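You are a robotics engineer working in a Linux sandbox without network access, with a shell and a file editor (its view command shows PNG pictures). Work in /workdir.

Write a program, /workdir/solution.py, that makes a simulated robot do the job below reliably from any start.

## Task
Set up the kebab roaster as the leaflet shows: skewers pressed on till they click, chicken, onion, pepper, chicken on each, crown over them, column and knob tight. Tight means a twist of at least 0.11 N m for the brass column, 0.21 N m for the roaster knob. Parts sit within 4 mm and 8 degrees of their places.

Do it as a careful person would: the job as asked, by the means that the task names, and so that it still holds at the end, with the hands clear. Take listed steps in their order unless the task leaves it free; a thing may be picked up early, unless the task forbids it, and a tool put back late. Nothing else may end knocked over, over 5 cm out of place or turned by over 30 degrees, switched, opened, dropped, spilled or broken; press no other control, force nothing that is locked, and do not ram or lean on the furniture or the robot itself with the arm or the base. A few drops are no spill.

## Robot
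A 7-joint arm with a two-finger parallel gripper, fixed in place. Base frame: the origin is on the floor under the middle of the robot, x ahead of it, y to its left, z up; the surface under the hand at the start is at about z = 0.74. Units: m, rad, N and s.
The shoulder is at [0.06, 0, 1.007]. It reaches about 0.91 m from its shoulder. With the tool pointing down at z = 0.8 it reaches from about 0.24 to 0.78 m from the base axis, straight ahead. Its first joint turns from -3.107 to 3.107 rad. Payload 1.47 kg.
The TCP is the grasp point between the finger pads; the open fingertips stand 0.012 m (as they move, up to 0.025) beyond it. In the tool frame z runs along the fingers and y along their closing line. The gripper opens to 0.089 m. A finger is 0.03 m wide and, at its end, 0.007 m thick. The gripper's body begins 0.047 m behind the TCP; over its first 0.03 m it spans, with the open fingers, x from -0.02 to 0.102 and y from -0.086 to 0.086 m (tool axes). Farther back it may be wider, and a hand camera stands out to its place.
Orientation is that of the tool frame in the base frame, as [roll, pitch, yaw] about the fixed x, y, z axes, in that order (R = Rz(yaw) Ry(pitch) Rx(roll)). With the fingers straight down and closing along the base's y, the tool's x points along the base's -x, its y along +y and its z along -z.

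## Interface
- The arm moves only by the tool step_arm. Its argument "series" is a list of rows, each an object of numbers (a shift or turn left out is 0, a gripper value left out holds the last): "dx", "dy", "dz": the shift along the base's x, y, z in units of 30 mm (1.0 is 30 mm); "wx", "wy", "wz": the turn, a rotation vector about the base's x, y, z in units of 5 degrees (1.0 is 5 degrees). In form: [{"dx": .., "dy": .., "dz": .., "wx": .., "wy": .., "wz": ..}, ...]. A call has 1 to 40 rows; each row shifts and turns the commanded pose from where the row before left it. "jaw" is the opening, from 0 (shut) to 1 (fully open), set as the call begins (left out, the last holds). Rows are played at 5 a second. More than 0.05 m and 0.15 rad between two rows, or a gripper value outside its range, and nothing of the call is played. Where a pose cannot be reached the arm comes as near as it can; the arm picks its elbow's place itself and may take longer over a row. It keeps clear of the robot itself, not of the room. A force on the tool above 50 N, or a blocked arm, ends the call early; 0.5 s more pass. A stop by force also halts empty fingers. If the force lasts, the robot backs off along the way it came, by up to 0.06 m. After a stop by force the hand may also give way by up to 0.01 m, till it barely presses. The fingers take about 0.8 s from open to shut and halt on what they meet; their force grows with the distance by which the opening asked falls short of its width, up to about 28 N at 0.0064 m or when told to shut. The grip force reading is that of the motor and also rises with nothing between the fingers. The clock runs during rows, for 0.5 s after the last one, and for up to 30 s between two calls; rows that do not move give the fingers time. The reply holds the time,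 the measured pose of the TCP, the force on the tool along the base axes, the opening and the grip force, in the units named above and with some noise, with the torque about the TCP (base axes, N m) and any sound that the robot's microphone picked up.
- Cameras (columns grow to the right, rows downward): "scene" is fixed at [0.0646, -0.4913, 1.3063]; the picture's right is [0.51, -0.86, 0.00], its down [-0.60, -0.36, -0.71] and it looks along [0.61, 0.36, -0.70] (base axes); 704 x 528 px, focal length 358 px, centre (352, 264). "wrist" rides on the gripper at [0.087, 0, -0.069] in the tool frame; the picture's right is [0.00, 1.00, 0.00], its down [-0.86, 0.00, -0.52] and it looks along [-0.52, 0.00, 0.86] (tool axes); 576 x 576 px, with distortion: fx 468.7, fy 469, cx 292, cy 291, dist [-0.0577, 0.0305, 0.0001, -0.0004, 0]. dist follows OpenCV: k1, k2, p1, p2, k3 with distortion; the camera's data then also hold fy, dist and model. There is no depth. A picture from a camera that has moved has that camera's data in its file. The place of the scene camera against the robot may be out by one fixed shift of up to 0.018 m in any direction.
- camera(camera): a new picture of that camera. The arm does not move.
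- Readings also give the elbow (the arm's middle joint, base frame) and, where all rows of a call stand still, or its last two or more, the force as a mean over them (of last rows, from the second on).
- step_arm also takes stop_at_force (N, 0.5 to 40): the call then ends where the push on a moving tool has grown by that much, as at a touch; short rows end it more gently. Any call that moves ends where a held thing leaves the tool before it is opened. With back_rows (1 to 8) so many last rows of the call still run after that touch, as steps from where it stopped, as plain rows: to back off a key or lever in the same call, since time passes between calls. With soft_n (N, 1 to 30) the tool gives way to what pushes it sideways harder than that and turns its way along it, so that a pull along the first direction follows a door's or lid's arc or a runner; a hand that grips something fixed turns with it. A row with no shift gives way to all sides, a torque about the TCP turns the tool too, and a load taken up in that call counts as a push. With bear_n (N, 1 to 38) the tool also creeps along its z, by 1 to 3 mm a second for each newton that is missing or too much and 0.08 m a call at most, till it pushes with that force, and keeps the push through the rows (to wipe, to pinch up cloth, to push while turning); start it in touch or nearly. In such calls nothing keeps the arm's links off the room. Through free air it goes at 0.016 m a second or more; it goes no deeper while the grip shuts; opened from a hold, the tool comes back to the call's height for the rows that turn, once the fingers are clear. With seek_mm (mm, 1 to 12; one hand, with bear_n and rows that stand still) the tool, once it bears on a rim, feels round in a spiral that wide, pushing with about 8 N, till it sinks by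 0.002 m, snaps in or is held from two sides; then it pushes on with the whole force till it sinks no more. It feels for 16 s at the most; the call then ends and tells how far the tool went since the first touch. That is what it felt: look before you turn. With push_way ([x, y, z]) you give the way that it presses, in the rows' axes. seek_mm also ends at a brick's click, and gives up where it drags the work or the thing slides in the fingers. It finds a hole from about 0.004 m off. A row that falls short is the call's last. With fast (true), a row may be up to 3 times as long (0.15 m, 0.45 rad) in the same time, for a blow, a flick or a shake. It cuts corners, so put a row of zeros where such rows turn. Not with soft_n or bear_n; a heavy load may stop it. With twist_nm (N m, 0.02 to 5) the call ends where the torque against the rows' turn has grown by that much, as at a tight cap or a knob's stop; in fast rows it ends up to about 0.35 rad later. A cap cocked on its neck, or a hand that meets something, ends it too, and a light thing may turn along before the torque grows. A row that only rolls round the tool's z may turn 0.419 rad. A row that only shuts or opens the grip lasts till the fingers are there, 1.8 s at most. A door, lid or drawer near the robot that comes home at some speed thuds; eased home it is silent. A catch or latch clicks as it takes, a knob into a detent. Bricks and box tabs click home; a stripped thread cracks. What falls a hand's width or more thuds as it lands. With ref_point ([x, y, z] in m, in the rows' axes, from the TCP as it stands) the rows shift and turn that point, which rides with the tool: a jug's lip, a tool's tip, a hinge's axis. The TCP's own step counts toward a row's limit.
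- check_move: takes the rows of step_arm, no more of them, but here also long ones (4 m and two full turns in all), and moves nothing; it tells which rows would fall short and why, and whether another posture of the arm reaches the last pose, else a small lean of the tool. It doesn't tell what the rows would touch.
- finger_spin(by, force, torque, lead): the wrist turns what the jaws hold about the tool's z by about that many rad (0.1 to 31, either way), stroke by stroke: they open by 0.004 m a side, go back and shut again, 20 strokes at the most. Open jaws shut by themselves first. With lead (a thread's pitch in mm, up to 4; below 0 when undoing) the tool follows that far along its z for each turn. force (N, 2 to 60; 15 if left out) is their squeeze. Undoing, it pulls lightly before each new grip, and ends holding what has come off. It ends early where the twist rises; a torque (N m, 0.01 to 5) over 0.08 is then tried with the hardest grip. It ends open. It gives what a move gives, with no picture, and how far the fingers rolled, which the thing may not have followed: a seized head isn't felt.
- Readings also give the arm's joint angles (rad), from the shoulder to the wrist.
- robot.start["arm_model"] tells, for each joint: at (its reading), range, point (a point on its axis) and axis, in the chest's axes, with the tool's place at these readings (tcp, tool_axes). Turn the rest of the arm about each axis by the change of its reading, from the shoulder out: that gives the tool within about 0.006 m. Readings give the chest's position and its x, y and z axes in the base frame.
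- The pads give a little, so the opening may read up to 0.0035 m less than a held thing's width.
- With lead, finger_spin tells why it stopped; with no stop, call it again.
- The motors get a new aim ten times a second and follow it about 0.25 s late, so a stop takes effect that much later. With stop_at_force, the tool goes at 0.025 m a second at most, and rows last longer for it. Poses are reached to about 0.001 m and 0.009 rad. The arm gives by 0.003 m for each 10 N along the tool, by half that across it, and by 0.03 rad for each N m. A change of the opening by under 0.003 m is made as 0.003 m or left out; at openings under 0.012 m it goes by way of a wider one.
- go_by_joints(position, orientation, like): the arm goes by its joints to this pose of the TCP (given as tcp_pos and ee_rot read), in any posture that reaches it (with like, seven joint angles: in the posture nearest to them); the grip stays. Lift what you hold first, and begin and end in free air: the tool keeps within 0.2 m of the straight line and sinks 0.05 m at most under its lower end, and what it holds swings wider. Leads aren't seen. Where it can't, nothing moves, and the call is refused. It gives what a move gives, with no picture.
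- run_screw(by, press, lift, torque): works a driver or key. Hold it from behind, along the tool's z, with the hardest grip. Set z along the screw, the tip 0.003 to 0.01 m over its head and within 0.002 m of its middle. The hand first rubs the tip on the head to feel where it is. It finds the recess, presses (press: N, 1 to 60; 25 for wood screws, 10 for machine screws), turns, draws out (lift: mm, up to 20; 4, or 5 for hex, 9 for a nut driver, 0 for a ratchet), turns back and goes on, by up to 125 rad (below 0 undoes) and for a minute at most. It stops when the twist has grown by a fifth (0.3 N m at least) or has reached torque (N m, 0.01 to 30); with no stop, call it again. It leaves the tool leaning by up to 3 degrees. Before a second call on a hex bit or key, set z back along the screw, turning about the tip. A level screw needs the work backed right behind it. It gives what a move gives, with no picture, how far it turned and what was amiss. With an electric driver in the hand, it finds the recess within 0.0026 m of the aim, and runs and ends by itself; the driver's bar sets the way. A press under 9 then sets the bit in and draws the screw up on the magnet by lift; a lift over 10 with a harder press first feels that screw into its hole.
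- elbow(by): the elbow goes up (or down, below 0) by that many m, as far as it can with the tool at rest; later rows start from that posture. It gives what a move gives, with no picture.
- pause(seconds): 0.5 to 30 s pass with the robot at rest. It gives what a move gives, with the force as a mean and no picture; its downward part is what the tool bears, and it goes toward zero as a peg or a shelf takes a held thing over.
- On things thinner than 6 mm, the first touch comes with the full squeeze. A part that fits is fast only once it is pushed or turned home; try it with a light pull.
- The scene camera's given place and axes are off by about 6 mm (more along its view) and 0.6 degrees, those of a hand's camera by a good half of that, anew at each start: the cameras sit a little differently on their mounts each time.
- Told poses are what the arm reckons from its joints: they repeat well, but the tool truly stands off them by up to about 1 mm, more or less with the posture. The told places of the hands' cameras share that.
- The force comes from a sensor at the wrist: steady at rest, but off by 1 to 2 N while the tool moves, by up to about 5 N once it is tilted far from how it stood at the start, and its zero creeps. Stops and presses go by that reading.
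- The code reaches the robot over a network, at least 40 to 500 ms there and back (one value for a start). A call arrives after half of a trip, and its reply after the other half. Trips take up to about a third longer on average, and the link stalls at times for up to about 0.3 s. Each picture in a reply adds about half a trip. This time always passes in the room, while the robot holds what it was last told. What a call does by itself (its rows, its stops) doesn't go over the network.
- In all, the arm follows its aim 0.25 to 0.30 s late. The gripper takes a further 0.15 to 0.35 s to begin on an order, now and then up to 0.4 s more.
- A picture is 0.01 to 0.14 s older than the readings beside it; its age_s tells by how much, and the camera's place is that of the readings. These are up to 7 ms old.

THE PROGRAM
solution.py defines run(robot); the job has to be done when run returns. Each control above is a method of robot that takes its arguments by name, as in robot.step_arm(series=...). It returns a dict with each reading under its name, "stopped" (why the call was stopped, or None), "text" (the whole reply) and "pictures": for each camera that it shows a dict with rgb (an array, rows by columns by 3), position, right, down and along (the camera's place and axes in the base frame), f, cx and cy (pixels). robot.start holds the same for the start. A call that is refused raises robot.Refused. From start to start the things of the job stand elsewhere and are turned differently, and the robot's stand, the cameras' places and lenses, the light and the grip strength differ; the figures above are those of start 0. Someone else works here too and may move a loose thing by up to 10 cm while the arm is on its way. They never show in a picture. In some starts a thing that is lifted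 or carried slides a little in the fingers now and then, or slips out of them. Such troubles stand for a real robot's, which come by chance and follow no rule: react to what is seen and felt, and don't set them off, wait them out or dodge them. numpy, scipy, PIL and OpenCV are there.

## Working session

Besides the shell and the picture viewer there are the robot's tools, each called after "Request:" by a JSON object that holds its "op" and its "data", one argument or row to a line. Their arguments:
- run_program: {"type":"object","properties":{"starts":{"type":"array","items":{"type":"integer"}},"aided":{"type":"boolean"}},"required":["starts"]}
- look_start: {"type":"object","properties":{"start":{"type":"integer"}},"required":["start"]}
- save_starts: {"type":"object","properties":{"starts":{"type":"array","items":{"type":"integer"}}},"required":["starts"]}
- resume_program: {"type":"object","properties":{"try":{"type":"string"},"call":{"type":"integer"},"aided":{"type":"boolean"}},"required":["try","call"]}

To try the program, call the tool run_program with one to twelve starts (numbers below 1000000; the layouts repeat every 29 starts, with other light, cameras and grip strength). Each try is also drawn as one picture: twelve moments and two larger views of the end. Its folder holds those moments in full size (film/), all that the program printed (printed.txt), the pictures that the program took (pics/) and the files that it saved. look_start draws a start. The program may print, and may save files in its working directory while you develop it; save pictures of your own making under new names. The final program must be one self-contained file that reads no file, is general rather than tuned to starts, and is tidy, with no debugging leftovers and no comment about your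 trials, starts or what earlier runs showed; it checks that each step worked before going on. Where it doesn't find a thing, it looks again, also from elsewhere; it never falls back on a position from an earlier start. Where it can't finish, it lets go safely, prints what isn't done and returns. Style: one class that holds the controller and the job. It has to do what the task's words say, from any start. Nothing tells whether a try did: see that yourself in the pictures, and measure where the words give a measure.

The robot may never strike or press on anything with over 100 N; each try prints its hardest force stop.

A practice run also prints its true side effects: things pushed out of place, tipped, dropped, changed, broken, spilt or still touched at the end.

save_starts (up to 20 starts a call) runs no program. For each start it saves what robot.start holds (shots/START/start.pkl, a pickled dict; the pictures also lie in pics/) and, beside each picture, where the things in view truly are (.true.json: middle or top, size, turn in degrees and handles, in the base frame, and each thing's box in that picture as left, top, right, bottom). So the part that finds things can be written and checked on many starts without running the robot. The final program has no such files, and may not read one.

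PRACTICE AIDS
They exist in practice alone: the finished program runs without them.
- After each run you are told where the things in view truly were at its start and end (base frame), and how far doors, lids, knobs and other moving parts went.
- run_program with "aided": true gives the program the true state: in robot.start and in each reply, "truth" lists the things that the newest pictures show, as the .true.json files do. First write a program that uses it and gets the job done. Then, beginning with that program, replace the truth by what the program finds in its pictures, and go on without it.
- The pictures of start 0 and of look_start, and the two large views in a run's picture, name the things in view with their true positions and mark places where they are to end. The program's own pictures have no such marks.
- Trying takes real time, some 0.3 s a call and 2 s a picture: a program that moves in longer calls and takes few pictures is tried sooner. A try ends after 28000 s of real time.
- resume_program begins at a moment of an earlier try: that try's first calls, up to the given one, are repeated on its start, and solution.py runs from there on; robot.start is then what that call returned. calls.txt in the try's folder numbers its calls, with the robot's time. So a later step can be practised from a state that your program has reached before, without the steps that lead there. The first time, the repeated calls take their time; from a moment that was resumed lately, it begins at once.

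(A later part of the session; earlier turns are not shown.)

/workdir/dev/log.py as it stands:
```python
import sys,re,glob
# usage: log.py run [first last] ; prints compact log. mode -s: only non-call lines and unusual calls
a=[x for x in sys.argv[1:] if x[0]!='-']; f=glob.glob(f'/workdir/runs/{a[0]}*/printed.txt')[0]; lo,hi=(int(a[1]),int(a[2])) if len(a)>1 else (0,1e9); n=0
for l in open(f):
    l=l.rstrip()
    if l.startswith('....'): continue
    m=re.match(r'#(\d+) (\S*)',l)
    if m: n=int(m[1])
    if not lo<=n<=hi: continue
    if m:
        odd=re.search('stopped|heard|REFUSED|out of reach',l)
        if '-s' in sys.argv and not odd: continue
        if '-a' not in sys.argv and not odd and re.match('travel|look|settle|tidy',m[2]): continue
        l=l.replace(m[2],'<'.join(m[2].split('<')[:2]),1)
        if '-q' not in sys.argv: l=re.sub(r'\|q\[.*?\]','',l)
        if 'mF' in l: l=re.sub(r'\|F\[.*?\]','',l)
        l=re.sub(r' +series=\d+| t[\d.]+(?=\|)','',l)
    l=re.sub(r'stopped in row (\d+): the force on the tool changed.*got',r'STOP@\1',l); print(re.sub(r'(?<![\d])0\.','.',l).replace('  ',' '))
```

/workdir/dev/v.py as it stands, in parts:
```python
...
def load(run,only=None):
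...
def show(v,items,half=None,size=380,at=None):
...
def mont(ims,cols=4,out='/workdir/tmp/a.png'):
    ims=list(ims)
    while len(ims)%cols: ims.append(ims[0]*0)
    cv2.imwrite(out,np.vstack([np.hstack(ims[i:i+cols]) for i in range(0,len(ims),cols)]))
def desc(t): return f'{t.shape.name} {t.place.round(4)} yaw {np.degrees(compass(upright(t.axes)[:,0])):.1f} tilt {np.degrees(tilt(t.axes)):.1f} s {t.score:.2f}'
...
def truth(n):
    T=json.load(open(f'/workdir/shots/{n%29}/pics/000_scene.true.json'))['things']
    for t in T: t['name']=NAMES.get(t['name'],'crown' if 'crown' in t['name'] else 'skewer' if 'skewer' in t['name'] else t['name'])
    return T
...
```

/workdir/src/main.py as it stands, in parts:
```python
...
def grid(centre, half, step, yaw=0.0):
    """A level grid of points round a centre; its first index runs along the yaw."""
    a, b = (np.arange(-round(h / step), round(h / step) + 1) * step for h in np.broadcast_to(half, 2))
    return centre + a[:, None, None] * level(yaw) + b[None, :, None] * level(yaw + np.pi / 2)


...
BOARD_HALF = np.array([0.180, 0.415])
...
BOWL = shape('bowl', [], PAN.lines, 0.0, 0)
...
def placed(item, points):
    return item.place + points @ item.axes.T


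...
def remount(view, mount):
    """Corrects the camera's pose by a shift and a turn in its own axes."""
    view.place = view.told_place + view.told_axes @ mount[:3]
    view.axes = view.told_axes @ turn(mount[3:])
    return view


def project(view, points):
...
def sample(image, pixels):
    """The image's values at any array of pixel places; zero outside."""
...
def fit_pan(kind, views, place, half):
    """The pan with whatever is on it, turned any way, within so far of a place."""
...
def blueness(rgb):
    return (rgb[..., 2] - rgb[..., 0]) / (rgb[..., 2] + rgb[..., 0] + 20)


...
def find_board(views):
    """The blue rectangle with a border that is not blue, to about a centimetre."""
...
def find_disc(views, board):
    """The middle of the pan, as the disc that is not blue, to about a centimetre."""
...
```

```bash
cd /workdir && sed -n 330,680p src/a_head.py
```

```text
    return view.maps[blur]


def edges_of(item, view, spacing):
    """Points on the edges that a view shows of a thing, in its own axes, about so many pixels apart."""
    kind = item.shape
    paths = list(kind.lines)
    for part in kind.parts:
        pixels = project(view, placed(item, part.points)).astype(np.float32)
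        order = cv2.convexHull(pixels, returnPoints=False).ravel()
        paths.append(part.points[np.append(order, order[0])])
    starts = np.concatenate([path[:-1] for path in paths])
    steps = np.concatenate([np.diff(path, axis=0) for path in paths])
    eye = (view.place - item.place) @ item.axes
    spans = length(np.cross(steps, unit(eye - starts))) / length(eye - starts) * view.focal[0] + 1e-9
    ends = np.cumsum(spans)
    marks = np.arange(0, ends[-1], spacing)
    index = np.searchsorted(ends, marks)
    points = starts[index] + steps[index] * (1 - (ends[index] - marks) / spans[index])[:, None]
    for body in kind.bodies:
        shown = ~hidden(points, eye, body)
        points, index = points[shown], index[shown]
    pixels = project(view, placed(item, points))
    along = unit(project(view, placed(item, points + 1e-4 * unit(steps[index]))) - pixels)
    return Item(points=points, pixels=pixels, normals=along[:, ::-1] * [1, -1],
                outline=index >= sum(len(line) - 1 for line in kind.lines))


def match(item, views, shifts=np.zeros((1, 3)), blur=0.0):
    """How well the views show a thing at each of some shifts, from about 0 to 1."""
    total, shares = np.zeros(len(shifts)), [np.zeros(len(shifts))]
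    centre = middle(item)
    for view in views:
        reach = (length(shifts).max() + max(item.shape.radius, item.shape.height)) / pixel_size(view, centre)
        if (np.abs(project(view, centre) - view.centre) > view.centre + 1.5 * reach).any():
            continue
        soft = int(round(blur / pixel_size(view, centre)))
        edges = edges_of(item, view, 3 + soft)
        if not len(edges.points):
            continue
        points = placed(item, edges.points)
        rates = np.stack([project(view, points + 1e-3 * axis) - edges.pixels for axis in np.eye(3)]) / 1e-3
        offsets = np.tensordot(shifts, rates, 1).astype(np.float32)
        field = sample(edge_map(view, soft), edges.pixels + offsets)
        x, y = edges.normals.T
        ways = np.stack([x * x - y * y, 2 * x * y], 1)
        weight = 1 / (1 + 0.9 * ways @ ways.mean(0))  # so that long straight edges do not outvote the rest
        weight /= weight.sum()
        score = dot(field[..., :2], ways) @ weight
        if item.shape.colour and edges.outline.any():
            rim = edges.points[edges.outline]
            inset = min(item.shape.radius, item.shape.height / 2)
            core = UP * np.clip(rim[:, 2:], inset, item.shape.height - inset)
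            inner, outer = (sample(colour_map(view, item.shape.colour), offsets[:, edges.outline]
                                   + project(view, placed(item, core + (rim - core) * k))) for k in (0.7, 1.3))
            score = (score + np.average(inner - outer, 1, weight[edges.outline])) / 2
        total += score
        shares.append(field[..., 2] @ weight)
    enough = 0.3 if item.shape.radius > 0.1 else 0.9
    return total / (0.2 + np.sum(shares, 0)) * np.minimum(np.max(shares, 0) / enough, 1)


def nearest_edges(item, view, reach):
    """The edges of a thing, each with its distance in pixels to the picture's edge and a weight."""
    edges = edges_of(item, view, 3)
    slack = edges.outline * item.shape.slack / pixel_size(view, middle(item))
    reach = np.hypot(reach, 1.5 * slack)[:, None]
    steps = np.arange(-np.ceil(reach.max(initial=1)) - 1, np.ceil(reach.max(initial=1)) + 2)
    pixels = edges.pixels[:, None] + steps[:, None] * edges.normals[:, None]
    slope = sample(view.slope, pixels)
    x, y = edges.normals.T[:, :, None, None]
    across = length(slope[..., :3] * x + slope[..., 3:] * y)
    along = length(slope[..., :3] * y - slope[..., 3:] * x)
    before, here, after = across[:, :-2], across[:, 1:-1], across[:, 2:]
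    clear = np.maximum(here - 1.5 * along[:, 1:-1], 0) * (here >= before) * (here > after)
    peak = (np.sqrt(clear) * np.exp(-(steps[1:-1] / reach) ** 2)).argmax(1)
    before, here, after, clear = (a[np.arange(len(peak)), peak] for a in (before, here, after, clear))
    edges.distance = steps[peak + 1] + (after - before) / (2 * (2 * here - before - after) + 1e-9) * (clear > 0)
    edges.valid = sample(view.valid, pixels).min(1, initial=1) > 0.99
    edges.weight = edges.valid * clear ** 2 / (clear ** 2 + (2 * view.grain) ** 2)
    edges.scatter = np.hypot(0.5, slack)
    return edges


def refine(item, views, shift, spin, reaches=(5, 3, 2, 2), mount=None):
    """Fits a thing's pose to the pictures' edges.

    shift and spin say how far it may be out along and about each base axis. A mount that is given is
    fitted too, and the views are corrected by it.
    """
    freedom = np.concatenate([np.broadcast_to(shift, 3), np.broadcast_to(spin, 3), np.zeros(6)])
    change = np.zeros(12)
    if mount is not None:
        freedom[6:], change[6:] = [0.004] * 3 + [0.007] * 3, mount
    free = np.flatnonzero(freedom)

    def pixels_at(values, view, points):
        if mount is not None:
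            remount(view, values[6:])
        return project(view, placed(moved(item, values[:3], values[3:6]), points))

    for reach in reaches:
        rates, found = [], []
        for view in views:
            edges = nearest_edges(moved(item, change[:3], change[3:6]), view, reach)
            rates.append(np.stack([dot(pixels_at(change + 1e-5 * np.eye(12)[i], view, edges.points) - edges.pixels,
                                       edges.normals) / 1e-5 for i in free], 1))
            found.append([edges.distance, edges.weight, np.hypot(edges.scatter, (reach - 2) / 3)])
        rates, (distance, weight, scatter) = np.concatenate(rates), np.concatenate(found, 1)
        step, stiffness = np.zeros(len(free)), 4 / freedom[free] ** 2
        for widening in (4, 2, 1, 1, 1):
            trust = weight / (scatter ** 2 + ((distance - rates @ step) / widening) ** 2)
            step = np.linalg.solve((rates.T * trust) @ rates + np.diag(stiffness),
                                   (rates.T * trust) @ distance - stiffness * change[free])
        change[free] += step
        if mount is not None:
            mount[:] = change[6:]
            for view in views:
                remount(view, mount)
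    result = moved(item, change[:3], change[3:6])
    result.score = match(result, views, blur=0.6 * item.shape.slack)[0]
    return result


def best_of(item, views, shifts, blur):
    """The thing at the one of some shifts that matches best."""
    scores = match(item, views, shifts, blur)
    return thing(item.shape, item.place + shifts[scores.argmax()], item.axes, scores.max())


def best_shift(item, views, half, step):
    """The thing at the shift that matches best, up to so far along each axis."""
    shifts = step * np.stack(np.meshgrid(*(np.arange(-round(h / step), round(h / step) + 1) for h in half)), -1).reshape(-1, 3)
    return best_of(item, views, shifts, 0.6 * step)


def best(items, count=None):
    ranked = sorted(items, key=lambda item: -item.score)
    return ranked[:count] if count else ranked[0]


def yaws(kind, step):
    """Turns about the upright that move the shape's outermost point by about a step each."""
    if not kind.sides:
        return [np.eye(3)]
    period = 2 * np.pi / kind.sides
    return [turn(UP * yaw) for yaw in np.linspace(0, period, int(np.ceil(period * kind.radius / step)), endpoint=False)]


def beside(board, places):
    """How far places are beyond the board's edge."""
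    return (np.abs((places - board.place) @ board.axes)[..., :2] - BOARD_HALF).max(-1)


def on_table(board, places):
    """Which places are near the board and not beyond the table's front edge."""
    return (beside(board, places) < 0.13) & ((places - board.place) @ board.axes[:, 0] > -BOARD_HALF[0] - 0.04)


def support(board, place):
    """The point of the board or of the table under a place."""
    return at_height(place, BOARD_Z if beside(board, place) < 0 else TABLE_Z)


def search(kind, views, board, near, reach):
    """The likeliest things of a kind that stand on and round the board, within reach of a place; the best first."""
    cells = grid(near, reach, 0.08).reshape(-1, 3)
    guesses = [thing(kind, support(board, cell), axes) for cell in [near, *cells[on_table(board, cells + 0.03 * board.axes[:, 0]) | on_table(board, cells)]]
               for axes in yaws(kind, 0.02 if kind.colour else 0.008)]
    shifts = grid(np.zeros(3), 0.04, 0.004).reshape(-1, 3)
    scores = np.array([match(guess, views, shifts, 0.0024) for guess in guesses])
    middles = np.array([middle(guess) + shifts for guess in guesses])
    found = []
    for _ in range(12):
        i, j = np.unravel_index(scores.argmax(), scores.shape)
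        found.append(refine(moved(guesses[i], shifts[j]), views, 0.005, 0.1, (4, 2)))
        scores[length((middles - middles[i, j])[..., :2]) < 0.03] = -1
    return best(found, 12)


def straight_edges(view, least):
    """The lines of sight to the two ends of each straight edge of at least so many pixels."""
    edges = np.uint8(length(edge_map(view, 0)[..., :2]) > 0.7)
    ends = cv2.HoughLinesP(edges, 1, np.pi / 360, int(0.7 * least), minLineLength=least, maxLineGap=4)
    if ends is None:
        return []
    lens = np.array([[view.focal[0], 0, view.centre[0]], [0, view.focal[1], view.centre[1]], [0, 0, 1]])
    sights = cv2.undistortPoints(ends.reshape(-1, 1, 2).astype(float), lens, view.dist).reshape(-1, 2, 2)
    return np.concatenate([sights, np.ones_like(sights[..., :1])], -1) @ view.axes.T


def search_fallen(kind, views, board, near, reach):
    """The likeliest posts that lie or lean along some straight edge, within reach of a place; the best first."""
    rim = placed(board, BOARD.lines[0])
    views = [masked(view, [np.array([a, b, at_height(a, TABLE_Z), at_height(b, TABLE_Z)]) for a, b in zip(rim, rim[1:])])
             for view in views]
    heights = BOARD_Z + np.array([-0.010, -0.002, 0.005, 0.012, 0.02, 0.028, 0.037, 0.048, 0.06, 0.075, 0.095, 0.12])
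    slides, guesses = grid(np.zeros(3), (0.045, 0.5 * kind.width), 0.003).reshape(-1, 3)[:, :2], []
    for view in views:
        for sights in straight_edges(view, 0.04 / pixel_size(view, near)):
            across, along = unit(np.cross(*sights)), []
            ends = (view.place + np.outer((heights - view.place[2]) / min(sight[2], -0.01), sight) for sight in sights)
            for a, b in product(*ends):
                centre = (a + b) / 2
                if length(b - a) < 0.15 and min(a[2], b[2]) < BOARD_Z + 0.04 and length(centre - near) < reach and on_table(board, centre):
                    for axis in unit(np.array([b - a, a - b])):
                        guess = thing(kind, centre - axis * kind.height / 2, np.stack([across, np.cross(axis, across), axis], 1))
                        along.append(best_of(guess, views, slides @ [axis, across], 0.0018))
            guesses += best(along, 2)
    found = best((refine(guess, views, 0.006, 0.2, (6, 4, 3, 2)) for guess in best(guesses, 40)), 40)
    return [item for i, item in enumerate(found) if all(length(middle(item) - middle(other)) > 0.06 for other in found[:i])]


def fit_standing(item, views, board):
    """The thing as it would stand upright near where it was seen."""
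    place = support(board, middle(item))
    guesses = [best_shift(thing(item.shape, place, axes), views, (0.012, 0.012, 0), 0.002) for axes in yaws(item.shape, 0.004)]
    return best(refine(guess, views, [0.004, 0.004, 0], [0, 0, 0.3]) for guess in best(guesses, 2))


def bore_shade(knob, views):
    """How much darker the knob's bore is than the face round it, in the views that would show it."""
    shades = [0.0]
    for view in views:
        if unit(view.place - knob.place) @ knob.axes[:, 2] < -0.4:
            bore, face = (sample(view.rgb, project(view, placed(knob, ring(radius, 0)))).mean() for radius in (0.0012, 0.007))
            shades.append((face - bore) / (face + 1))
    return max(shades)


def fit_leaning(item, views):
    """The thing in whatever way it leans or lies near where it was seen."""
    kind = item.shape
    if kind in POSTS:
        groups = [[item.axes @ axes] for axes in yaws(kind, 0.003)]
    elif kind is CROWN:
        groups = [[item.axes]] + [[turn(level(way) * 0.19) @ upright(item.axes)] for way in np.arange(8) * np.pi / 4]
    else:
        groups = [[turn(level(way) * lean) @ axes for axes in yaws(kind, 0.012)
                   for way in np.linspace(0, 2 * np.pi, int(18 * np.sin(lean)) + 1, endpoint=False)]
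                  for lean in np.radians(np.arange(0, 181 if kind is KNOB else 91, 18))]
    found = []
    for group in groups:
        guesses = [best_shift(moved(item, spin=turn_between(item.axes, axes)), views, (0.009, 0.009, 0.012), 0.003) for axes in group]
        found += [refine(guess, views, 0.006, 0.5, (7, 5, 3, 2, 2)) for guess in best(guesses, 3)]
    if kind is KNOB:
        for knob in found:
            knob.score += 0.2 * (bore_shade(knob, views) > 0.65)
    return best(found)


def fit_shifted(held, view):
    """A held thing, in the tool frame, after the least shift that explains a picture."""
    top = placed(held, UP * held.shape.height)
    sight = unit((held.place if held.shape in POSTS else top) - view.place)
    shifts = grid(np.zeros(3), (0.009, 0.003), 0.0005).reshape(-1, 3) @ [[sight[2], 0, -sight[0]], [0, 1, 0], sight]
    scores = match(held, [view], shifts, 0.0005) - 8 * length(shifts)
    if held.shape in FOOD:
        scores += match(thing(HOLE, top, held.axes), [view], shifts, 0.0003)
    found = refine(moved(held, shifts[scores.argmax()]), [view], 0.0003, (0.004, 0.001, 0.03), (4, 3, 2))
    return moved(found, -sight * ((found.place - held.place) @ sight))


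def fit_swung(held, view):
    """A held thing, in the tool frame, wherever it has slid or swung to between the pads."""
    pads, guesses = UP * 0.012, []
    for swing in np.arange(-8, 9) * 0.04:
        axes = turn([0, swing, 0])
        guesses.append(best_shift(thing(held.shape, pads + axes @ (held.place - pads), axes @ held.axes),
                                  [view], (0.006, 0.002, 0.006), 0.002))
    return best(refine(guess, [view], 0.001, 0.02, (9, 6, 3, 2)) for guess in best(guesses, 6))


def fit_pan(kind, views, place, half):
    """The pan with whatever is on it, turned any way, within so far of a place."""
    cells = grid(place, half - 0.021, 0.05).reshape(-1, 3)
    bowl = best(best_shift(thing(BOWL, cell), views, (0.026, 0.026, 0), 0.004) for cell in cells)
    bowl = refine(bowl, views, [0.01, 0.01, 0], 0, (7, 4, 2))
    guesses = [best_shift(thing(kind, bowl.place, axes), views[-3:], (0, 0, 0), 0.003) for axes in yaws(kind, 0.006)]
    return best(refine(guess, views, [0.002, 0.002, 0], [0, 0, 0.05]) for guess in best(guesses, 8))


def fit_mount(far, close, place):
    """How the camera sits off its told pose, from far and close pictures of the empty pan; and the pan.

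    The pan's score is that of the close picture that fits worst.
    """
    seen = [refine(best_shift(thing(BOWL, place), [view], (0.04, 0.04, 0), 0.003), [view], 0.01, 0, (9, 6, 4, 2)).place
            for view in close]
    rates = np.concatenate([np.hstack([np.eye(3)[:, :2], -view.axes]) for view in close])
    solved = np.linalg.lstsq(rates, np.ravel(seen - UP * BOARD_Z), rcond=None)[0]
    mount = np.append(solved[2:], np.zeros(3))
    views = [remount(view, mount) for view in far + close]
    pan = fit_pan(PAN, views, at_height(solved, BOARD_Z), 0.025)
    pan = refine(pan, views, [0.002, 0.002, 0], [0, 0, 0.05], (7, 5, 4, 3, 3, 2, 2, 2, 2), mount)
    pan.score = min(match(pan, [view])[0] for view in close)
    return mount, pan


def blueness(rgb):
    return (rgb[..., 2] - rgb[..., 0]) / (rgb[..., 2] + rgb[..., 0] + 20)


def blue_votes(views):
    return [np.clip((blueness(cv2.GaussianBlur(v.rgb, (0, 0), 1)) - 0.06) / 0.03, -1, 1) * v.valid for v in views]


def find_board(views):
    """The blue rectangle with a border that is not blue, to about a centimetre."""
    step, found, votes = 0.006, [], blue_votes(views)
    inner = tuple(int(2 * h / step) | 1 for h in BOARD_HALF[::-1])
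    outer = tuple(n + 12 for n in inner)
    for yaw in np.radians(np.arange(-90, 90, 1.5)):
        points = grid(UP * BOARD_Z, 1.15, step, yaw)
        plan = np.clip(sum(sample(vote, project(v, points)) for v, vote in zip(views, votes)), -1, 1)
        inside, whole = (cv2.boxFilter(plan, -1, size, normalize=False) for size in (inner, outer))
        score = inside / np.prod(inner) - (whole - inside) / (np.prod(outer) - np.prod(inner))
        score[length(points[..., :2]) > 0.85] = -2
        cell = np.unravel_index(score.argmax(), score.shape)
        away = yaw if points[cell] @ level(yaw) > 0 else yaw + np.pi
        found.append(thing(BOARD, points[cell], turn(UP * away), score[cell]))
    return best(found)


def find_leaflet(views, board):
    """The leaflet, which stands behind the board."""
    views = [without(view, [board]) for view in views]
    guesses = [thing(LEAFLET, place, turn(UP * yaw) @ board.axes) for yaw in np.arange(-8, 9) * 0.03
               for place in placed(board, np.array([[0.25, side, TABLE_Z - BOARD_Z] for side in np.arange(-4, 5) * 0.06]))]
    guesses = best((best_shift(guess, views, (0.048, 0.048, 0), 0.006) for guess in guesses), 6)
    return best(refine(guess, views, [0.01, 0.01, 0], [0, 0, 0.05]) for guess in guesses)


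def find_disc(views, board):
    """The middle of the pan, as the disc that is not blue, to about a centimetre."""
    step, rim = 0.004, 0.1155
    points = grid(board.place + UP * PAN.height, BOARD_HALF + 0.14, step, compass(board.axes[:, 0]))
    plan = np.clip(-sum(sample(vote, project(v, points)) for v, vote in zip(views, blue_votes(views))), -1, 1)
    radius = length(grid(np.zeros(3), rim + 0.025, step))
    disc, border = radius < rim, (radius >= rim) & (radius < rim + 0.025)
    score = cv2.filter2D(plan, -1, disc / disc.sum() - border / border.sum(), borderType=cv2.BORDER_CONSTANT)
    return at_height(points[np.unravel_index(score.argmax(), score.shape)], BOARD_Z)
```

View /workdir/runs/016_start171/film.png

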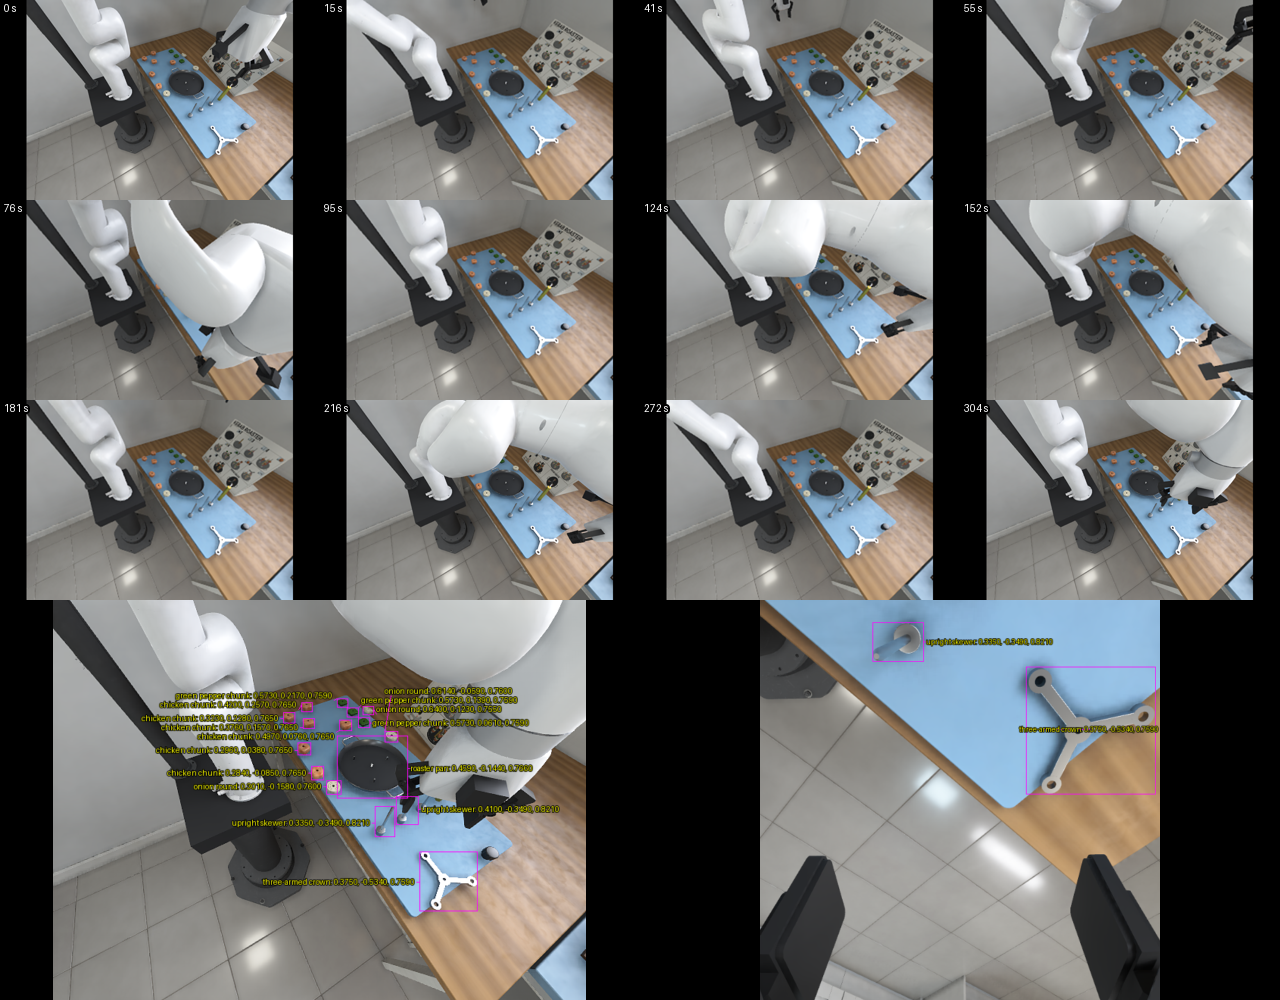

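```bash
cd /workdir/dev && cat > t.py <<'E'
from v import *
V=load('016_start171',[6,8,10,32,34,36,12,16,20])
b=find_board(V[:3]); print(desc(b), find_disc(V[:3],b))
b2=find_board(V[6:]); print(desc(b2), find_disc(V[6:],b2))
print([t for t in truth(171) if t['name']=='pan'])
mont([show(v,[b],size=400) for v in V],3)
E
python3 t.py
```

```text
board [ 0.456 -0.138  0.754] yaw 0.0 tilt 0.0 s 1.66 [0.46  0.346 0.754]
board [ 0.456 -0.132  0.754] yaw 0.0 tilt 0.0 s 1.64 [ 0.196 -0.436  0.754]
[{'name': 'pan', 'centre': [0.459, -0.144, 0.766], 'size': [0.296, 0.226, 0.024], 'yaw': -90.0, 'tilt': 0, 'foot_top_z': [0.754, 0.778], 'box': [304, 224, 386, 283]}]
```

View /workdir/tmp/a.png

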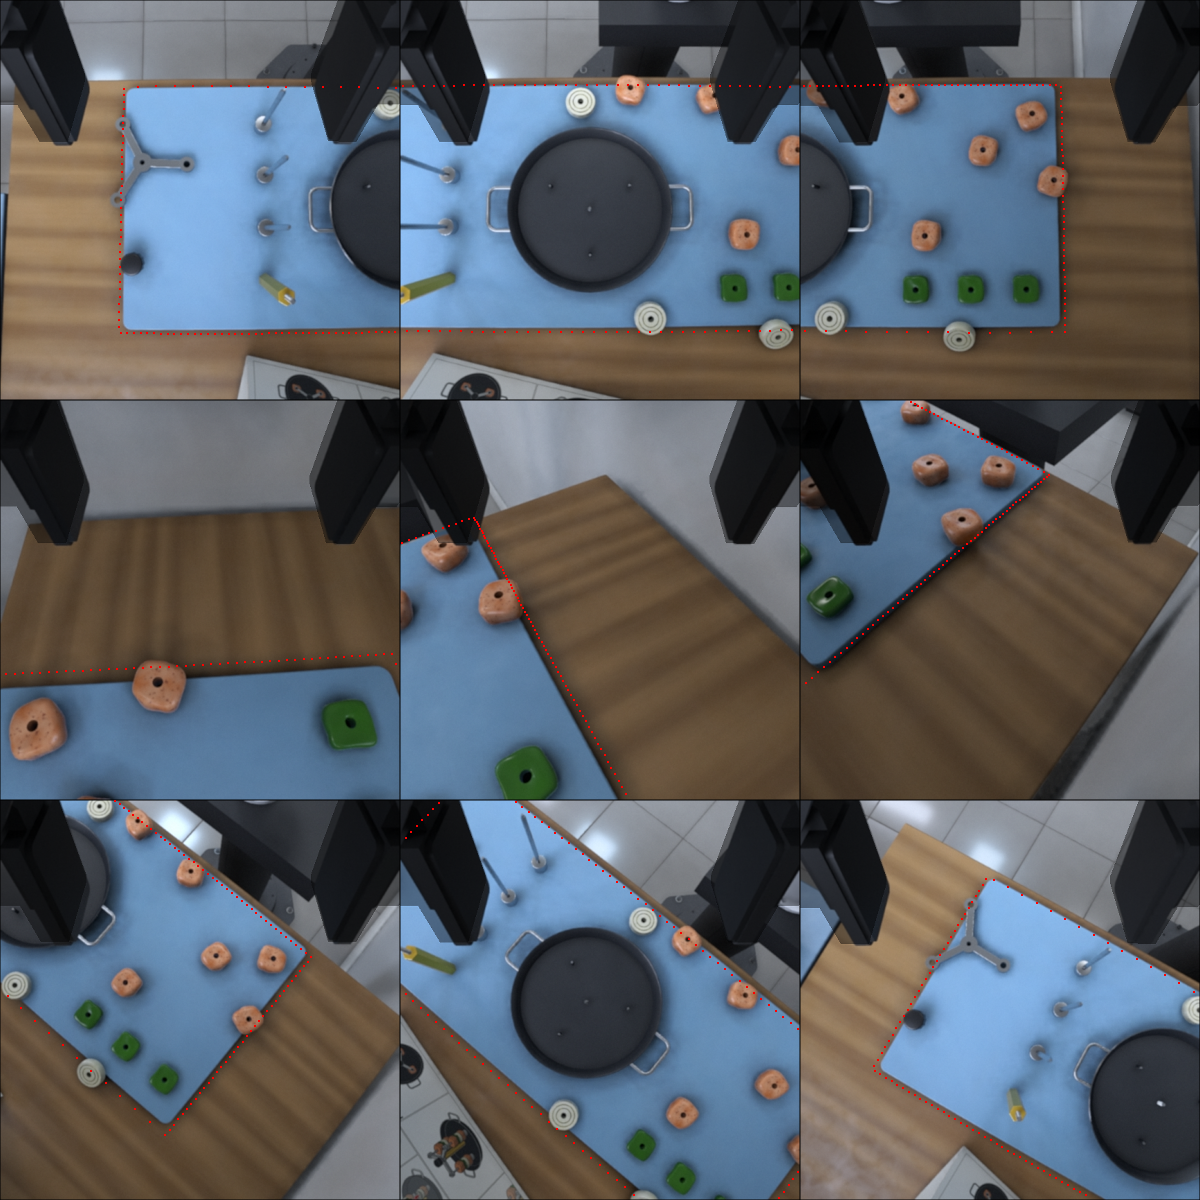

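```bash
cd /workdir; python3 dev/log.py 016_start161 143 340 | cut -c1-230
```

```text
#143 rise<lift stop_at_force=7|[.5872,.1794,.8746]|F[-.3,.6,-1.0]|T[-.08,-.04,-.01]|gap.0068|gf28.0
  held [ .3 -. 90. ] [-.1 . ] .00 | [ .2 . 89.9] [-.1 -.1] .54
  choose .29 [.336 .216 .852 1.571 .002 .021 .027]
DROP skewer 10 15
#145 line_up<slide_on|[.3702,.2191,1.0089]|mF[-.67,.47,-.97]|T[-.06,.0,.0]|gap.0068|gf27.9
#146 line_up<slide_on jaw=1.0|[.3355,.2159,.9034]|mF[-.08,.7,-.31]|T[-.09,-.02,.0]|gap.0889|gf.0|heard: thud
Setback with the skewer: it is not between the fingers.
#147 rise<free_hand|[.3363,.2161,.9331]|F[-.4,.5,.2]|T[-.07,-.05,-.01]|gap.0889|gf.0
  pan [-.4755 -.3651] [-.0096] .42
  CONFIRM skewer [-.1 . 19.2] -.04
  pan [ 1.0412 -.2143] [-.0005] .47
  CONFIRM skewer [-.  .  7.1] -.03
  pan [-.8104 -.1078] [-.0008] .41
  CONFIRM skewer [-.1 .1 -4.2] -.02
  pan [-.2168 .9008] [.0093] .51
  stock pepper 3 [.83 .79 .73 .29 .29]
  stock chicken 6 [.83 .82 .81 .77 .73 .63 .25 .25]
  stock onion 3 [.86 .85 .46 .17 .11]
  stock crown 1 [.47 .15 .15]
  stock knob 1 [.68 .31 .3 ]
  stock skewer 2 [.44 .39 .37 .35]
  examine moved 74 skewer [ .5851 -.1348 .739 ] yaw 3 tilt .0 s .03 | skewer [ .5428 -.0986 .7969] yaw -178 tilt 119.2 s .17
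Setback with the skewer: it is not where it was seen.
  pan [ .8337 -.0891] [-.0004] .54
  stock pepper 3 [.87 .83 .82 .27 .25]
  stock chicken 6 [.85 .83 .83 .83 .77 .63 .29 .29]
  stock onion 3 [.76 .75 .44 .16 .12]
  stock crown 1 [.67 .16 .16]
  stock knob 1 [.71 .31 .3 ]
  stock skewer 2 [.48 .44 .4 .31]
  examine moved 1 skewer [.4388 .2619 .754 ] yaw 5 tilt .0 s .32 | skewer [.4387 .2616 .7604] yaw 6 tilt .1 s .64
  choose .03 [.439 .262 .85 3.952 .  .023 .017]
  again [-.1915 -.5777] .62
#185 rise<lower stop_at_force=8|[.4387,.2617,.8505]|F[-.1,.8,.4]|T[-.11,.0,.0]|gap.0229|gf.1
#186 set_gap<close_on jaw=.0|[.4387,.2617,.8506]|mF[-.02,.72,.38]|T[-.09,.02,.01]|gap.0068|gf27.4
#187 rise<lift stop_at_force=7|[.4389,.2616,.8808]|F[-.1,.7,-.6]|T[-.1,-.02,.0]|gap.0068|gf27.6
  held [-1.  . 90.2] [ .4 -. ] .00 | [-.8 .2 90.3] [.4 . ] .58
  choose .34 [ .337 .216 .852 1.571 -.006 .021 .027]
  held [-.8 .2 90.3] [.4 . ] .58 | [-.9 .1 90.2] [ .4 -.2] .48
  pan [-.3715 -.5584] [-.0032] .46
#196 rise<lower stop_at_force=4|[.3391,.2171,.8705]|F[.2,1.0,-.2]|T[-.13,.04,.0]|gap.0068|gf28.0|STOP@4
#197 rise<lower stop_at_force=7|[.3399,.2173,.8704]|F[.0,.7,-.1]|T[-.06,-.05,.0]|gap.0068|gf28.3|STOP@4
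#198 rise<slide_on|[.3392,.217,.873]|F[-.1,.5,-.8]|T[-.06,-.01,.0]|gap.0068|gf28.1
#204 rise<lower stop_at_force=4|[.3355,.216,.871]|F[.1,.7,3.2]|T[.0,.04,.0]|gap.0068|gf27.8|STOP@3
#205 rise<lower stop_at_force=7|[.3353,.2158,.8711]|F[.3,.5,1.8]|T[-.08,-.02,-.01]|gap.0068|gf27.7|STOP@3
#206 rise<slide_on|[.3351,.2159,.8726]|F[-.1,.5,-.6]|T[-.07,-.02,-.01]|gap.0068|gf28.5
#212 rise<lower stop_at_force=4|[.3377,.2146,.8704]|F[.0,.3,1.0]|T[-.09,.04,.0]|gap.0068|gf27.2|STOP@3
#213 rise<lower stop_at_force=7|[.3386,.2145,.8691]|F[.2,.4,-.6]|T[-.05,.04,-.01]|gap.0068|gf27.5|STOP@4
#214 rise<slide_on|[.3375,.2142,.8737]|F[.3,.2,-.7]|T[-.02,.06,-.01]|gap.0068|gf28.0
#220 rise<lower stop_at_force=4|[.3381,.219,.8695]|F[.0,.7,-.8]|T[-.08,.01,.0]|gap.0068|gf27.9|STOP@4
#221 rise<lower stop_at_force=7|[.3392,.2194,.8624]|F[-.2,1.2,1.0]|T[-.08,.0,.0]|gap.0068|gf28.0|STOP@7
#222 rise<slide_on|[.3377,.2187,.8721]|F[.1,.3,-.7]|T[-.04,.02,-.01]|gap.0068|gf28.1
#228 rise<lower stop_at_force=4|[.3354,.2132,.8703]|F[-.4,.9,1.2]|T[-.08,.04,-.01]|gap.0068|gf28.2|STOP@3
#229 rise<lower stop_at_force=7|[.336,.2129,.8629]|F[.2,.5,.7]|T[-.09,.05,.0]|gap.0068|gf27.9|STOP@7
#230 rise<slide_on|[.3356,.2128,.8724]|F[-.2,.6,-.8]|T[-.08,.0,-.01]|gap.0068|gf27.6
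#232 rise<lower stop_at_force=4|[.3348,.2156,.8628]|F[-.1,1.1,.4]|T[-.15,-.03,.0]|gap.0068|gf28.0|STOP@6
#233 rise<lower stop_at_force=7|[.3352,.2161,.863]|F[-.2,.7,1.1]|T[-.1,.03,-.01]|gap.0068|gf28.1|STOP@4
#234 rise<slide_on|[.3346,.2154,.8709]|F[.0,.7,-.6]|T[-.1,.0,.0]|gap.0068|gf27.5
#236 rise<lower stop_at_force=4|[.3372,.2151,.8627]|F[-.1,.3,1.0]|T[-.07,.0,.0]|gap.0068|gf27.8|STOP@6
#237 rise<lower stop_at_force=7|[.3375,.2153,.8626]|F[.5,.9,.2]|T[-.05,.06,.0]|gap.0068|gf28.1|STOP@4
#238 rise<slide_on|[.3367,.215,.8708]|F[.4,.5,-.6]|T[-.07,.06,.0]|gap.0068|gf27.7
Setback with the skewer: it would not go on.
#239 rise<lift stop_at_force=7|[.3368,.2147,.9012]|F[.2,.5,-.7]|T[-.07,.02,-.01]|gap.0068|gf27.7
  choose .0 [ .529 .019 .844 1.047 -.006 .021 .079]
#241 rise<lower stop_at_force=4|[.529,.0192,.8437]|F[-.3,.0,1.5]|T[.01,.0,.0]|gap.0068|gf27.4
#242 set_gap<let_go jaw=.234|[.5292,.0189,.8428]|mF[-.19,.6,.92]|T[-.1,-.02,-.01]|gap.0208|gf.1
#243 rise<let_go|[.529,.0188,.8734]|F[.1,.3,.1]|T[-.03,.03,.0]|gap.0208|gf.1
  pan [-.1737 .0149] [-.0042] .47
  CONFIRM skewer [ .1 -. 12.3] .01
  pan [ .7615 -.0104] [.0005] .51
  CONFIRM skewer [ .1 . -.5] -.01
  pan [-.8739 -.1824] [-.001] .43
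  CONFIRM skewer [ .1 .1 -4.5] -.0
  pan [.3836 .5887] [.0078] .54
  stock pepper 3 [.84 .83 .74 .32 .29]
  stock chicken 6 [.83 .81 .79 .76 .74 .61 .32 .3 ]
  stock onion 3 [.85 .76 .45 .14 .13]
  stock crown 1 [.66 .17 .17]
  stock knob 1 [.72 .32 .31]
  stock skewer 2 [.51 .42 .39 .34]
  examine moved 1 skewer [.5251 .0125 .754 ] yaw 1 tilt .0 s .69 | skewer [.5251 .0126 .754 ] yaw 5 tilt .1 s .70
  choose .0 [.525 .013 .844 4.382 .  .023 .076]
  again [ .062 -.5012] .65
#265 rise<lower stop_at_force=8|[.5239,.0126,.8443]|F[-.3,.4,.3]|T[-.05,-.03,.01]|gap.0229|gf.2
#267 set_gap<close_on jaw=.0|[.525,.0126,.8433]|mF[.08,.8,.52]|T[-.12,-.01,.0]|gap.0068|gf28.1
#268 rise<lift stop_at_force=7|[.5252,.0122,.8736]|F[.2,.5,-.7]|T[-.06,.05,.0]|gap.0068|gf28.0
  held [-.5 . 89.3] [ . -.] .00 | [-.5 .3 89.3] [-. -.3] .58
  choose .38 [.336 .216 .851 1.571 .  .021 .028]
  held [-.5 .3 89.3] [-. -.3] .58 | [-.4 .1 89.3] [-. -.2] .46
  pan [-.2122 -.3618] [-.0043] .45
#275 rise<lower stop_at_force=4|[.3357,.215,.8509]|F[.2,1.1,-.6]|T[-.09,.0,.0]|gap.0068|gf28.3
#276 press_home<make_fast|[.3355,.2147,.8496]|mF[1.12,1.69,2.21]|T[.0,-.02,.0]|gap.0068|gf28.0
#277 press_home<make_fast|[.3356,.2147,.8495]|mF[.57,1.52,9.16]|T[-.06,.08,-.01]|gap.0068|gf28.1
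#278 press_home<make_fast|[.3356,.2144,.8493]|mF[.19,.58,14.69]|T[-.09,.06,-.01]|gap.0068|gf27.8
#279 press_home<make_fast|[.3357,.2152,.8483]|mF[.58,1.52,18.35]|T[-.08,.12,-.02]|gap.0068|gf27.9|heard: snap
#280 press_home<make_fast|[.3359,.2154,.8483]|mF[1.45,1.81,1.28]|T[.01,-.05,-.01]|gap.0068|gf28.3
#281 set_gap<let_go jaw=.234|[.3355,.2151,.848]|mF[.27,.62,.56]|T[-.04,.03,.0]|gap.0208|gf.0
#282 rise<let_go|[.3348,.215,.8786]|F[.2,.4,.4]|T[-.04,.04,-.01]|gap.0208|gf.0
  pan [-.5957 -.2687] [-.0026] .44
  CONFIRM skewer [ .5 -.1 -.1] .57
STEP skewer [ .0563 -.0325 .0056] real 1604
  examine moved 48 skewer [.2636 .1545 .739 ] yaw -4 tilt .0 s .08 | skewer [.221 .2088 .7718] yaw -135 tilt 92.6 s .25
Setback with the skewer: it is not where it was seen.
  pan [-.0952 .7726] [.0083] .52
  stock pepper 3 [.83 .8 .74 .3 .27]
  stock chicken 6 [.86 .83 .81 .79 .72 .61 .26 .24]
  stock onion 3 [.85 .85 .46 .17 .11]
  stock crown 1 [.46 .16 .15]
  stock knob 1 [.69 .33 .31]
  stock skewer 1 [.41 .39 .37]
#300 go_by_joints {'position': [-.143, .402, 1.004], 'like': [2.038, -.086, -.0, 2.03, .0, 1.198, -1.435], 'orientation': [3.142, .0, -2.81]} REFUSED it found no way there; nothing moved
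#301 travel<look_from jaw=1.0|[-.1425,.4883,.9587]|F[-.7,-1.6,1.7]|T[.1,-.05,-.02]|gap.0889|gf.4|stops so far: 1,the hardest at 63 N|stopped in row 13: the force on the tool passed its limit at 63 N (the readings are from after th
#304 travel<look_from jaw=1.0|[-.1341,.4884,.9744]|F[.5,.3,.5]|T[-.08,.05,-.01]|gap.0889|gf.3|stops so far: 2,the hardest at 109 N|stopped in row 3: the force on the tool passed its limit at 109 N (the readings are from after the 
#307 travel<look_from jaw=1.0|[-.1303,.4871,.9741]|F[1.5,-1.7,.8]|T[.14,.17,.06]|gap.0889|gf.7|stops so far: 3,the hardest at 109 N|stopped in row 3: the force on the tool passed its limit at 93 N (the readings are from after the 
Setback with the skewer: the arm could not get there.
  pan [ 1.0922 -.4265] [-.0017] .57
  stock pepper 3 [.84 .83 .82 .28 .25]
  stock chicken 6 [.85 .83 .83 .83 .76 .59 .3 .29]
  stock onion 3 [.76 .75 .48 .15 .1 ]
  stock crown 1 [.67 .17 .17]
  stock knob 1 [.72 .32 .31]
  stock skewer 1 [.4 .37 .32]
  examine moved 2 skewer [.2475 .224 .754 ] yaw 4 tilt .0 s .05 | skewer [.3206 .22  .7698] yaw -99 tilt 77.5 s .53
  choose 6.21 [.212 .22 .803 6.283 .5  .023 .01 ]
  again [ 1.1166 -.6487] .41
#324 rise<lower stop_at_force=8|[.2125,.2199,.8028]|F[.2,1.1,.4]|T[-.14,.09,-.07]|gap.0231|gf.1|stops so far: 3,the hardest at 109 N
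#325 set_gap<close_on jaw=.0|[.2125,.22,.8028]|mF[.27,1.27,.33]|T[-.13,.07,-.05]|gap.0068|gf27.8|stops so far: 3,the hardest at 109 N
#326 rise<lift stop_at_force=7|[.212,.2202,.8328]|F[.2,1.1,-.9]|T[-.13,.12,-.09]|gap.0068|gf27.8|stops so far: 3,the hardest at 109 N
  held [-79.9  .  81.4] [48.8 -. ] .00 | [-79.6 -.2 81.8] [48.8 . ] .16 SLID
  swung [-104.   1.6  45.8] [67.8 -1.3] .21
Setback with the skewer: it has slid between the fingers.
#328 rise<lift stop_at_force=7|[.2122,.2199,.8628]|F[.2,1.3,-.8]|T[-.15,.13,-.08]|gap.0068|gf27.5|stops so far: 3,the hardest at 109 N
  choose .03 [.54 .083 .785 4.538 .387 .021 .067]
#330 rise<lower stop_at_force=4|[.5404,.0834,.797]|F[-.1,.2,-1.1]|T[.04,-.03,.0]|gap.0068|gf27.8|stops so far: 3,the hardest at 109 N|STOP@4
#331 set_gap<let_go jaw=.234|[.5407,.0827,.7974]|mF[.1,.49,-.52]|T[-.07,.02,-.02]|gap.0208|gf.1|stops so far: 3,the hardest at 109 N
#332 rise<let_go|[.5403,.0833,.827]|F[.2,.7,.2]|T[-.07,.03,-.02]|gap.0213|gf.1|stops so far: 3,the hardest at 109 N
  pan [-.572  .2823] [.0006] .56
  stock pepper 3 [.83 .82 .73 .34 .28]
  stock chicken 6 [.83 .81 .8 .75 .73 .61 .33 .29]
  stock onion 3 [.85 .75 .51 .15 .11]
  stock crown 1 [.56 .2 .17]
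  stock knob 1 [.71 .32 .32]
  stock skewer 1 [.43 .42 .41]
```

```bash
cd /workdir/dev && cat hook.py && cat > t.py <<'E'
from v import *
from multiprocessing import Pool
import os
def one(r):
    r=os.path.basename(r)
    txt=open(f'/workdir/runs/{r}/printed.txt').read()
    calls=[int(m) for m in re.findall(r'#(\d+) look<look_from<(?:<listcomp>|overview)',txt)][:3]
    if len(calls)<3 or calls[0]>12: return r+' skip '+str(calls)
    try: V=[remount(v,np.zeros(6)) for v in load(r,calls)]
    except Exception as e: return r+' err'
    n=int(r.split('start')[1]); T=[t for t in truth(n) if t['name']=='pan'][0]
    b=find_board(V); t=time.time()
    p=fit_pan(BOWL,V,b.place,0.17)
    rgb=np.concatenate([sample(v.rgb,project(v,placed(b,grid(np.zeros(3),BOARD_HALF-0.02,0.01).reshape(-1,3)))) for v in V]); rgb=rgb[rgb.sum(1)>0]
    return f"{r} board s {b.score:.2f} pan-board {(1000*(T['centre']-b.place)@b.axes).round()[:2]} err {(1000*(p.place-T['centre']))[:2].round()} s {p.score:.2f} {time.time()-t:.1f}s blue {np.median(blueness(rgb)):.2f} rgb {np.median(rgb,0).round()}"
with Pool(8) as P:
    for l in P.map(one,sorted(glob.glob('/workdir/runs/01[1456]*'))): print(l)
E
nproc; python3 t.py
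```

```text
import pickle as _pk, time as _t, sys as _s, traceback as _tb
np.set_printoptions(precision=4, suppress=True, linewidth=200)
class _R:
    def __init__(s, r): s.r = r; s.start = r.start; s.Refused = r.Refused; s.n = 0
    def __getattr__(s, name):
        def f(**kw):
            s.n += 1
            who = '<'.join(x.name for x in _tb.extract_stack()[-2:-6:-1] if x.name not in ('follow', '_look', '<listcomp>', '<module>', 'w'))
            a = {k: (len(v) if k == 'series' else np.round(v, 3).tolist() if not isinstance(v, str) else v) for k, v in kw.items()}
            try: r = getattr(s.r, name)(**kw)
            except s.Refused as e: print(f'#{s.n}', name, a, 'REFUSED', e); raise
            t = '|'.join(l for l in r['text'].split('\n') if not l.startswith(('chest', 'elbow', 'joints allow', 'ee_rot')))
            for x, y in (('clock: ', 't'), ('tcp_pos: ', ''), ('ft_force: ', 'F'), ('mean force: ', 'mF'), ('wrist_torque: ', 'T'), ('finger_gap: ', 'gap'), ('gripper_force: ', 'gf'), ('joint angles: ', 'q'), (', ', ',')): t = t.replace(x, y)
            print(f'#{s.n}', who, name if name != 'step_arm' else '', ' '.join(f'{k}={v}' for k, v in a.items()), t)
            return r
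        return f
def _fz(x):
    if isinstance(x, list): return [_fz(y) for y in x]
    if isinstance(x, Item): return ('T', x.shape.name, x.place, x.axes, x.score) if hasattr(x, 'shape') else None
    return x
def _d(t): return f'{t.shape.name} {t.place.round(4)} yaw {np.degrees(compass(upright(t.axes)[:,0])):.0f} tilt {np.degrees(tilt(t.axes)):.1f} s {t.score:.2f}'
def _h(t): return f'{(1000*t.place).round(1)} {np.degrees(np.arcsin(t.axes[:2,2])).round(1)} {t.score:.2f}'
_c0 = KebabRoaster.mount_part
def w(self, kind, seat):
    print('STEP', kind.name, seat, 'real', round(_t.time() - _T0)); return _c0(self, kind, seat)
KebabRoaster.mount_part = w; _T0 = _t.time()
_l0 = KebabRoaster.look
def _look(self, *a, **k):
    v = _l0(self, *a, **k); v.n = self.robot.n
    d = {k: getattr(v, k) for k in ('told_axes', 'told_place', 'focal', 'centre', 'dist', 'n', 'board_tint')}
    d['tcp'], d['tool'] = self.measured(); d['gap'] = self.reading['finger_gap']; d['valid'] = np.packbits(v.valid > 0)
    d['mount'] = self.mount
    d['state'] = {k: _fz(x) for k, x in vars(self).items() if k not in ('robot', 'reading')}
    _pk.dump(d, open(f'v{self.robot.n:03d}.pkl', 'wb'))
    return v
KebabRoaster.look = _look
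def run(robot):
    t = _t.time(); c = _t.process_time()
    try: KebabRoaster(_R(robot)).run()
    except Exception: _tb.print_exc(file=_s.stdout)
    print('real', round(_t.time() - t), 'cpu', round(_t.process_time() - c))
    print(('.' * 10 + ' ' * 290) * 10)
2
011_start104 board s 1.49 pan-board [ 63. -10.] err [-5. -6.] s 0.59 1.2s blue 0.19 rgb [118. 155. 178.]
011_start106 board s 1.45 pan-board [16.  9.] err [-2. -1.] s 0.49 3.3s blue 0.12 rgb [102. 126. 134.]
011_start108 board s 1.48 pan-board [-56.  30.] err [2. 0.] s 0.47 3.2s blue 0.19 rgb [ 71.  92. 103.]
011_start87 board s 1.49 pan-board [6. 4.] err [5. 0.] s 0.57 3.4s blue 0.15 rgb [70. 85. 94.]
011_start91 board s 1.51 pan-board [-46.  32.] err [ 0. -1.] s 0.58 2.7s blue 0.17 rgb [ 93. 118. 134.]
011_start92 board s 1.48 pan-board [12.  6.] err [-4.  1.] s 0.56 3.4s blue 0.13 rgb [116. 142. 154.]
011_start93 board s 1.50 pan-board [8. 4.] err [ 4. -0.] s 0.51 3.4s blue 0.15 rgb [100. 124. 141.]
011_start95 board s 1.48 pan-board [ 47. -32.] err [8. 8.] s 0.55 1.9s blue 0.18 rgb [ 80. 102. 117.]
014_start119 board s 1.42 pan-board [13.  8.] err [-0.  5.] s 0.32 1.8s blue 0.13 rgb [ 84. 102. 112.]
014_start124 board s 1.50 pan-board [ 53. -26.] err [4. 6.] s 0.50 1.3s blue 0.13 rgb [ 81.  99. 107.]
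014_start131 board s 1.57 pan-board [33. 16.] err [ 0. -3.] s 0.45 2.6s blue 0.20 rgb [ 73.  98. 116.]
015_start146 board s 1.46 pan-board [12.  8.] err [2. 0.] s 0.48 1.5s blue 0.15 rgb [ 83. 101. 112.]
015_start147 board s 1.48 pan-board [ 80. -23.] err [-3. -5.] s 0.41 2.7s blue 0.16 rgb [ 92. 114. 131.]
015_start148 board s 1.52 pan-board [  7. -10.] err [-1.  1.] s 0.54 2.7s blue 0.21 rgb [ 87. 117. 137.]
015_start152 board s 1.49 pan-board [-19.   0.] err [-1. -4.] s 0.50 2.0s blue 0.16 rgb [104. 131. 148.]
015_start153 board s 1.51 pan-board [ 59. -32.] err [-0. -0.] s 0.57 2.4s blue 0.15 rgb [ 86. 109. 127.]
015_start154 board s 1.48 pan-board [9. 4.] err [-1.  2.] s 0.65 1.9s blue 0.17 rgb [ 82. 105. 119.]
015_start155 board s 1.65 pan-board [-11. -21.] err [1. 0.] s 0.52 2.4s blue 0.22 rgb [ 86. 116. 143.]
015_start156 board s 1.52 pan-board [17.  7.] err [-3. -4.] s 0.47 2.7s blue 0.17 rgb [ 81. 103. 116.]
015_start157 board s 1.55 pan-board [ 59. -11.] err [-2.  6.] s 0.56 2.7s blue 0.21 rgb [132. 174. 206.]
015_start158 board s 1.45 pan-board [ 6. -7.] err [-1.  5.] s 0.49 3.1s blue 0.16 rgb [ 81. 103. 114.]
015_start159 board s 1.48 pan-board [-30. -38.] err [-1.  2.] s 0.59 3.3s blue 0.16 rgb [ 79.  98. 112.]
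015_start160 board s 1.50 pan-board [33. 16.] err [-1.  1.] s 0.57 2.5s blue 0.12 rgb [ 99. 121. 129.]
016_start161 board s 1.39 pan-board [-49.  14.] err [0. 7.] s 0.39 1.9s blue 0.09 rgb [125. 142. 145.]
016_start163 board s 1.51 pan-board [4. 5.] err [3. 4.] s 0.47 2.7s blue 0.17 rgb [122. 158. 174.]
016_start165 board s 1.53 pan-board [ 14. -10.] err [-4.  0.] s 0.61 2.0s blue 0.21 rgb [ 88. 117. 141.]
016_start167 board s 1.48 pan-board [50. 11.] err [1. 0.] s 0.62 1.8s blue 0.15 rgb [ 83. 103. 113.]
016_start168 board s 1.47 pan-board [10.  5.] err [2. 2.] s 0.61 0.8s blue 0.11 rgb [149. 168. 180.]
016_start169 board s 1.47 pan-board [13. 10.] err [ 4. -5.] s 0.57 0.7s blue 0.12 rgb [125. 148. 164.]
016_start170 board s 1.45 pan-board [60. -4.] err [ 2. -3.] s 0.49 1.0s blue 0.13 rgb [ 89. 105. 112.]
016_start171 board s 1.66 pan-board [ 3. -6.] err [2. 4.] s 0.44 0.9s blue 0.25 rgb [ 94. 127. 161.]
```

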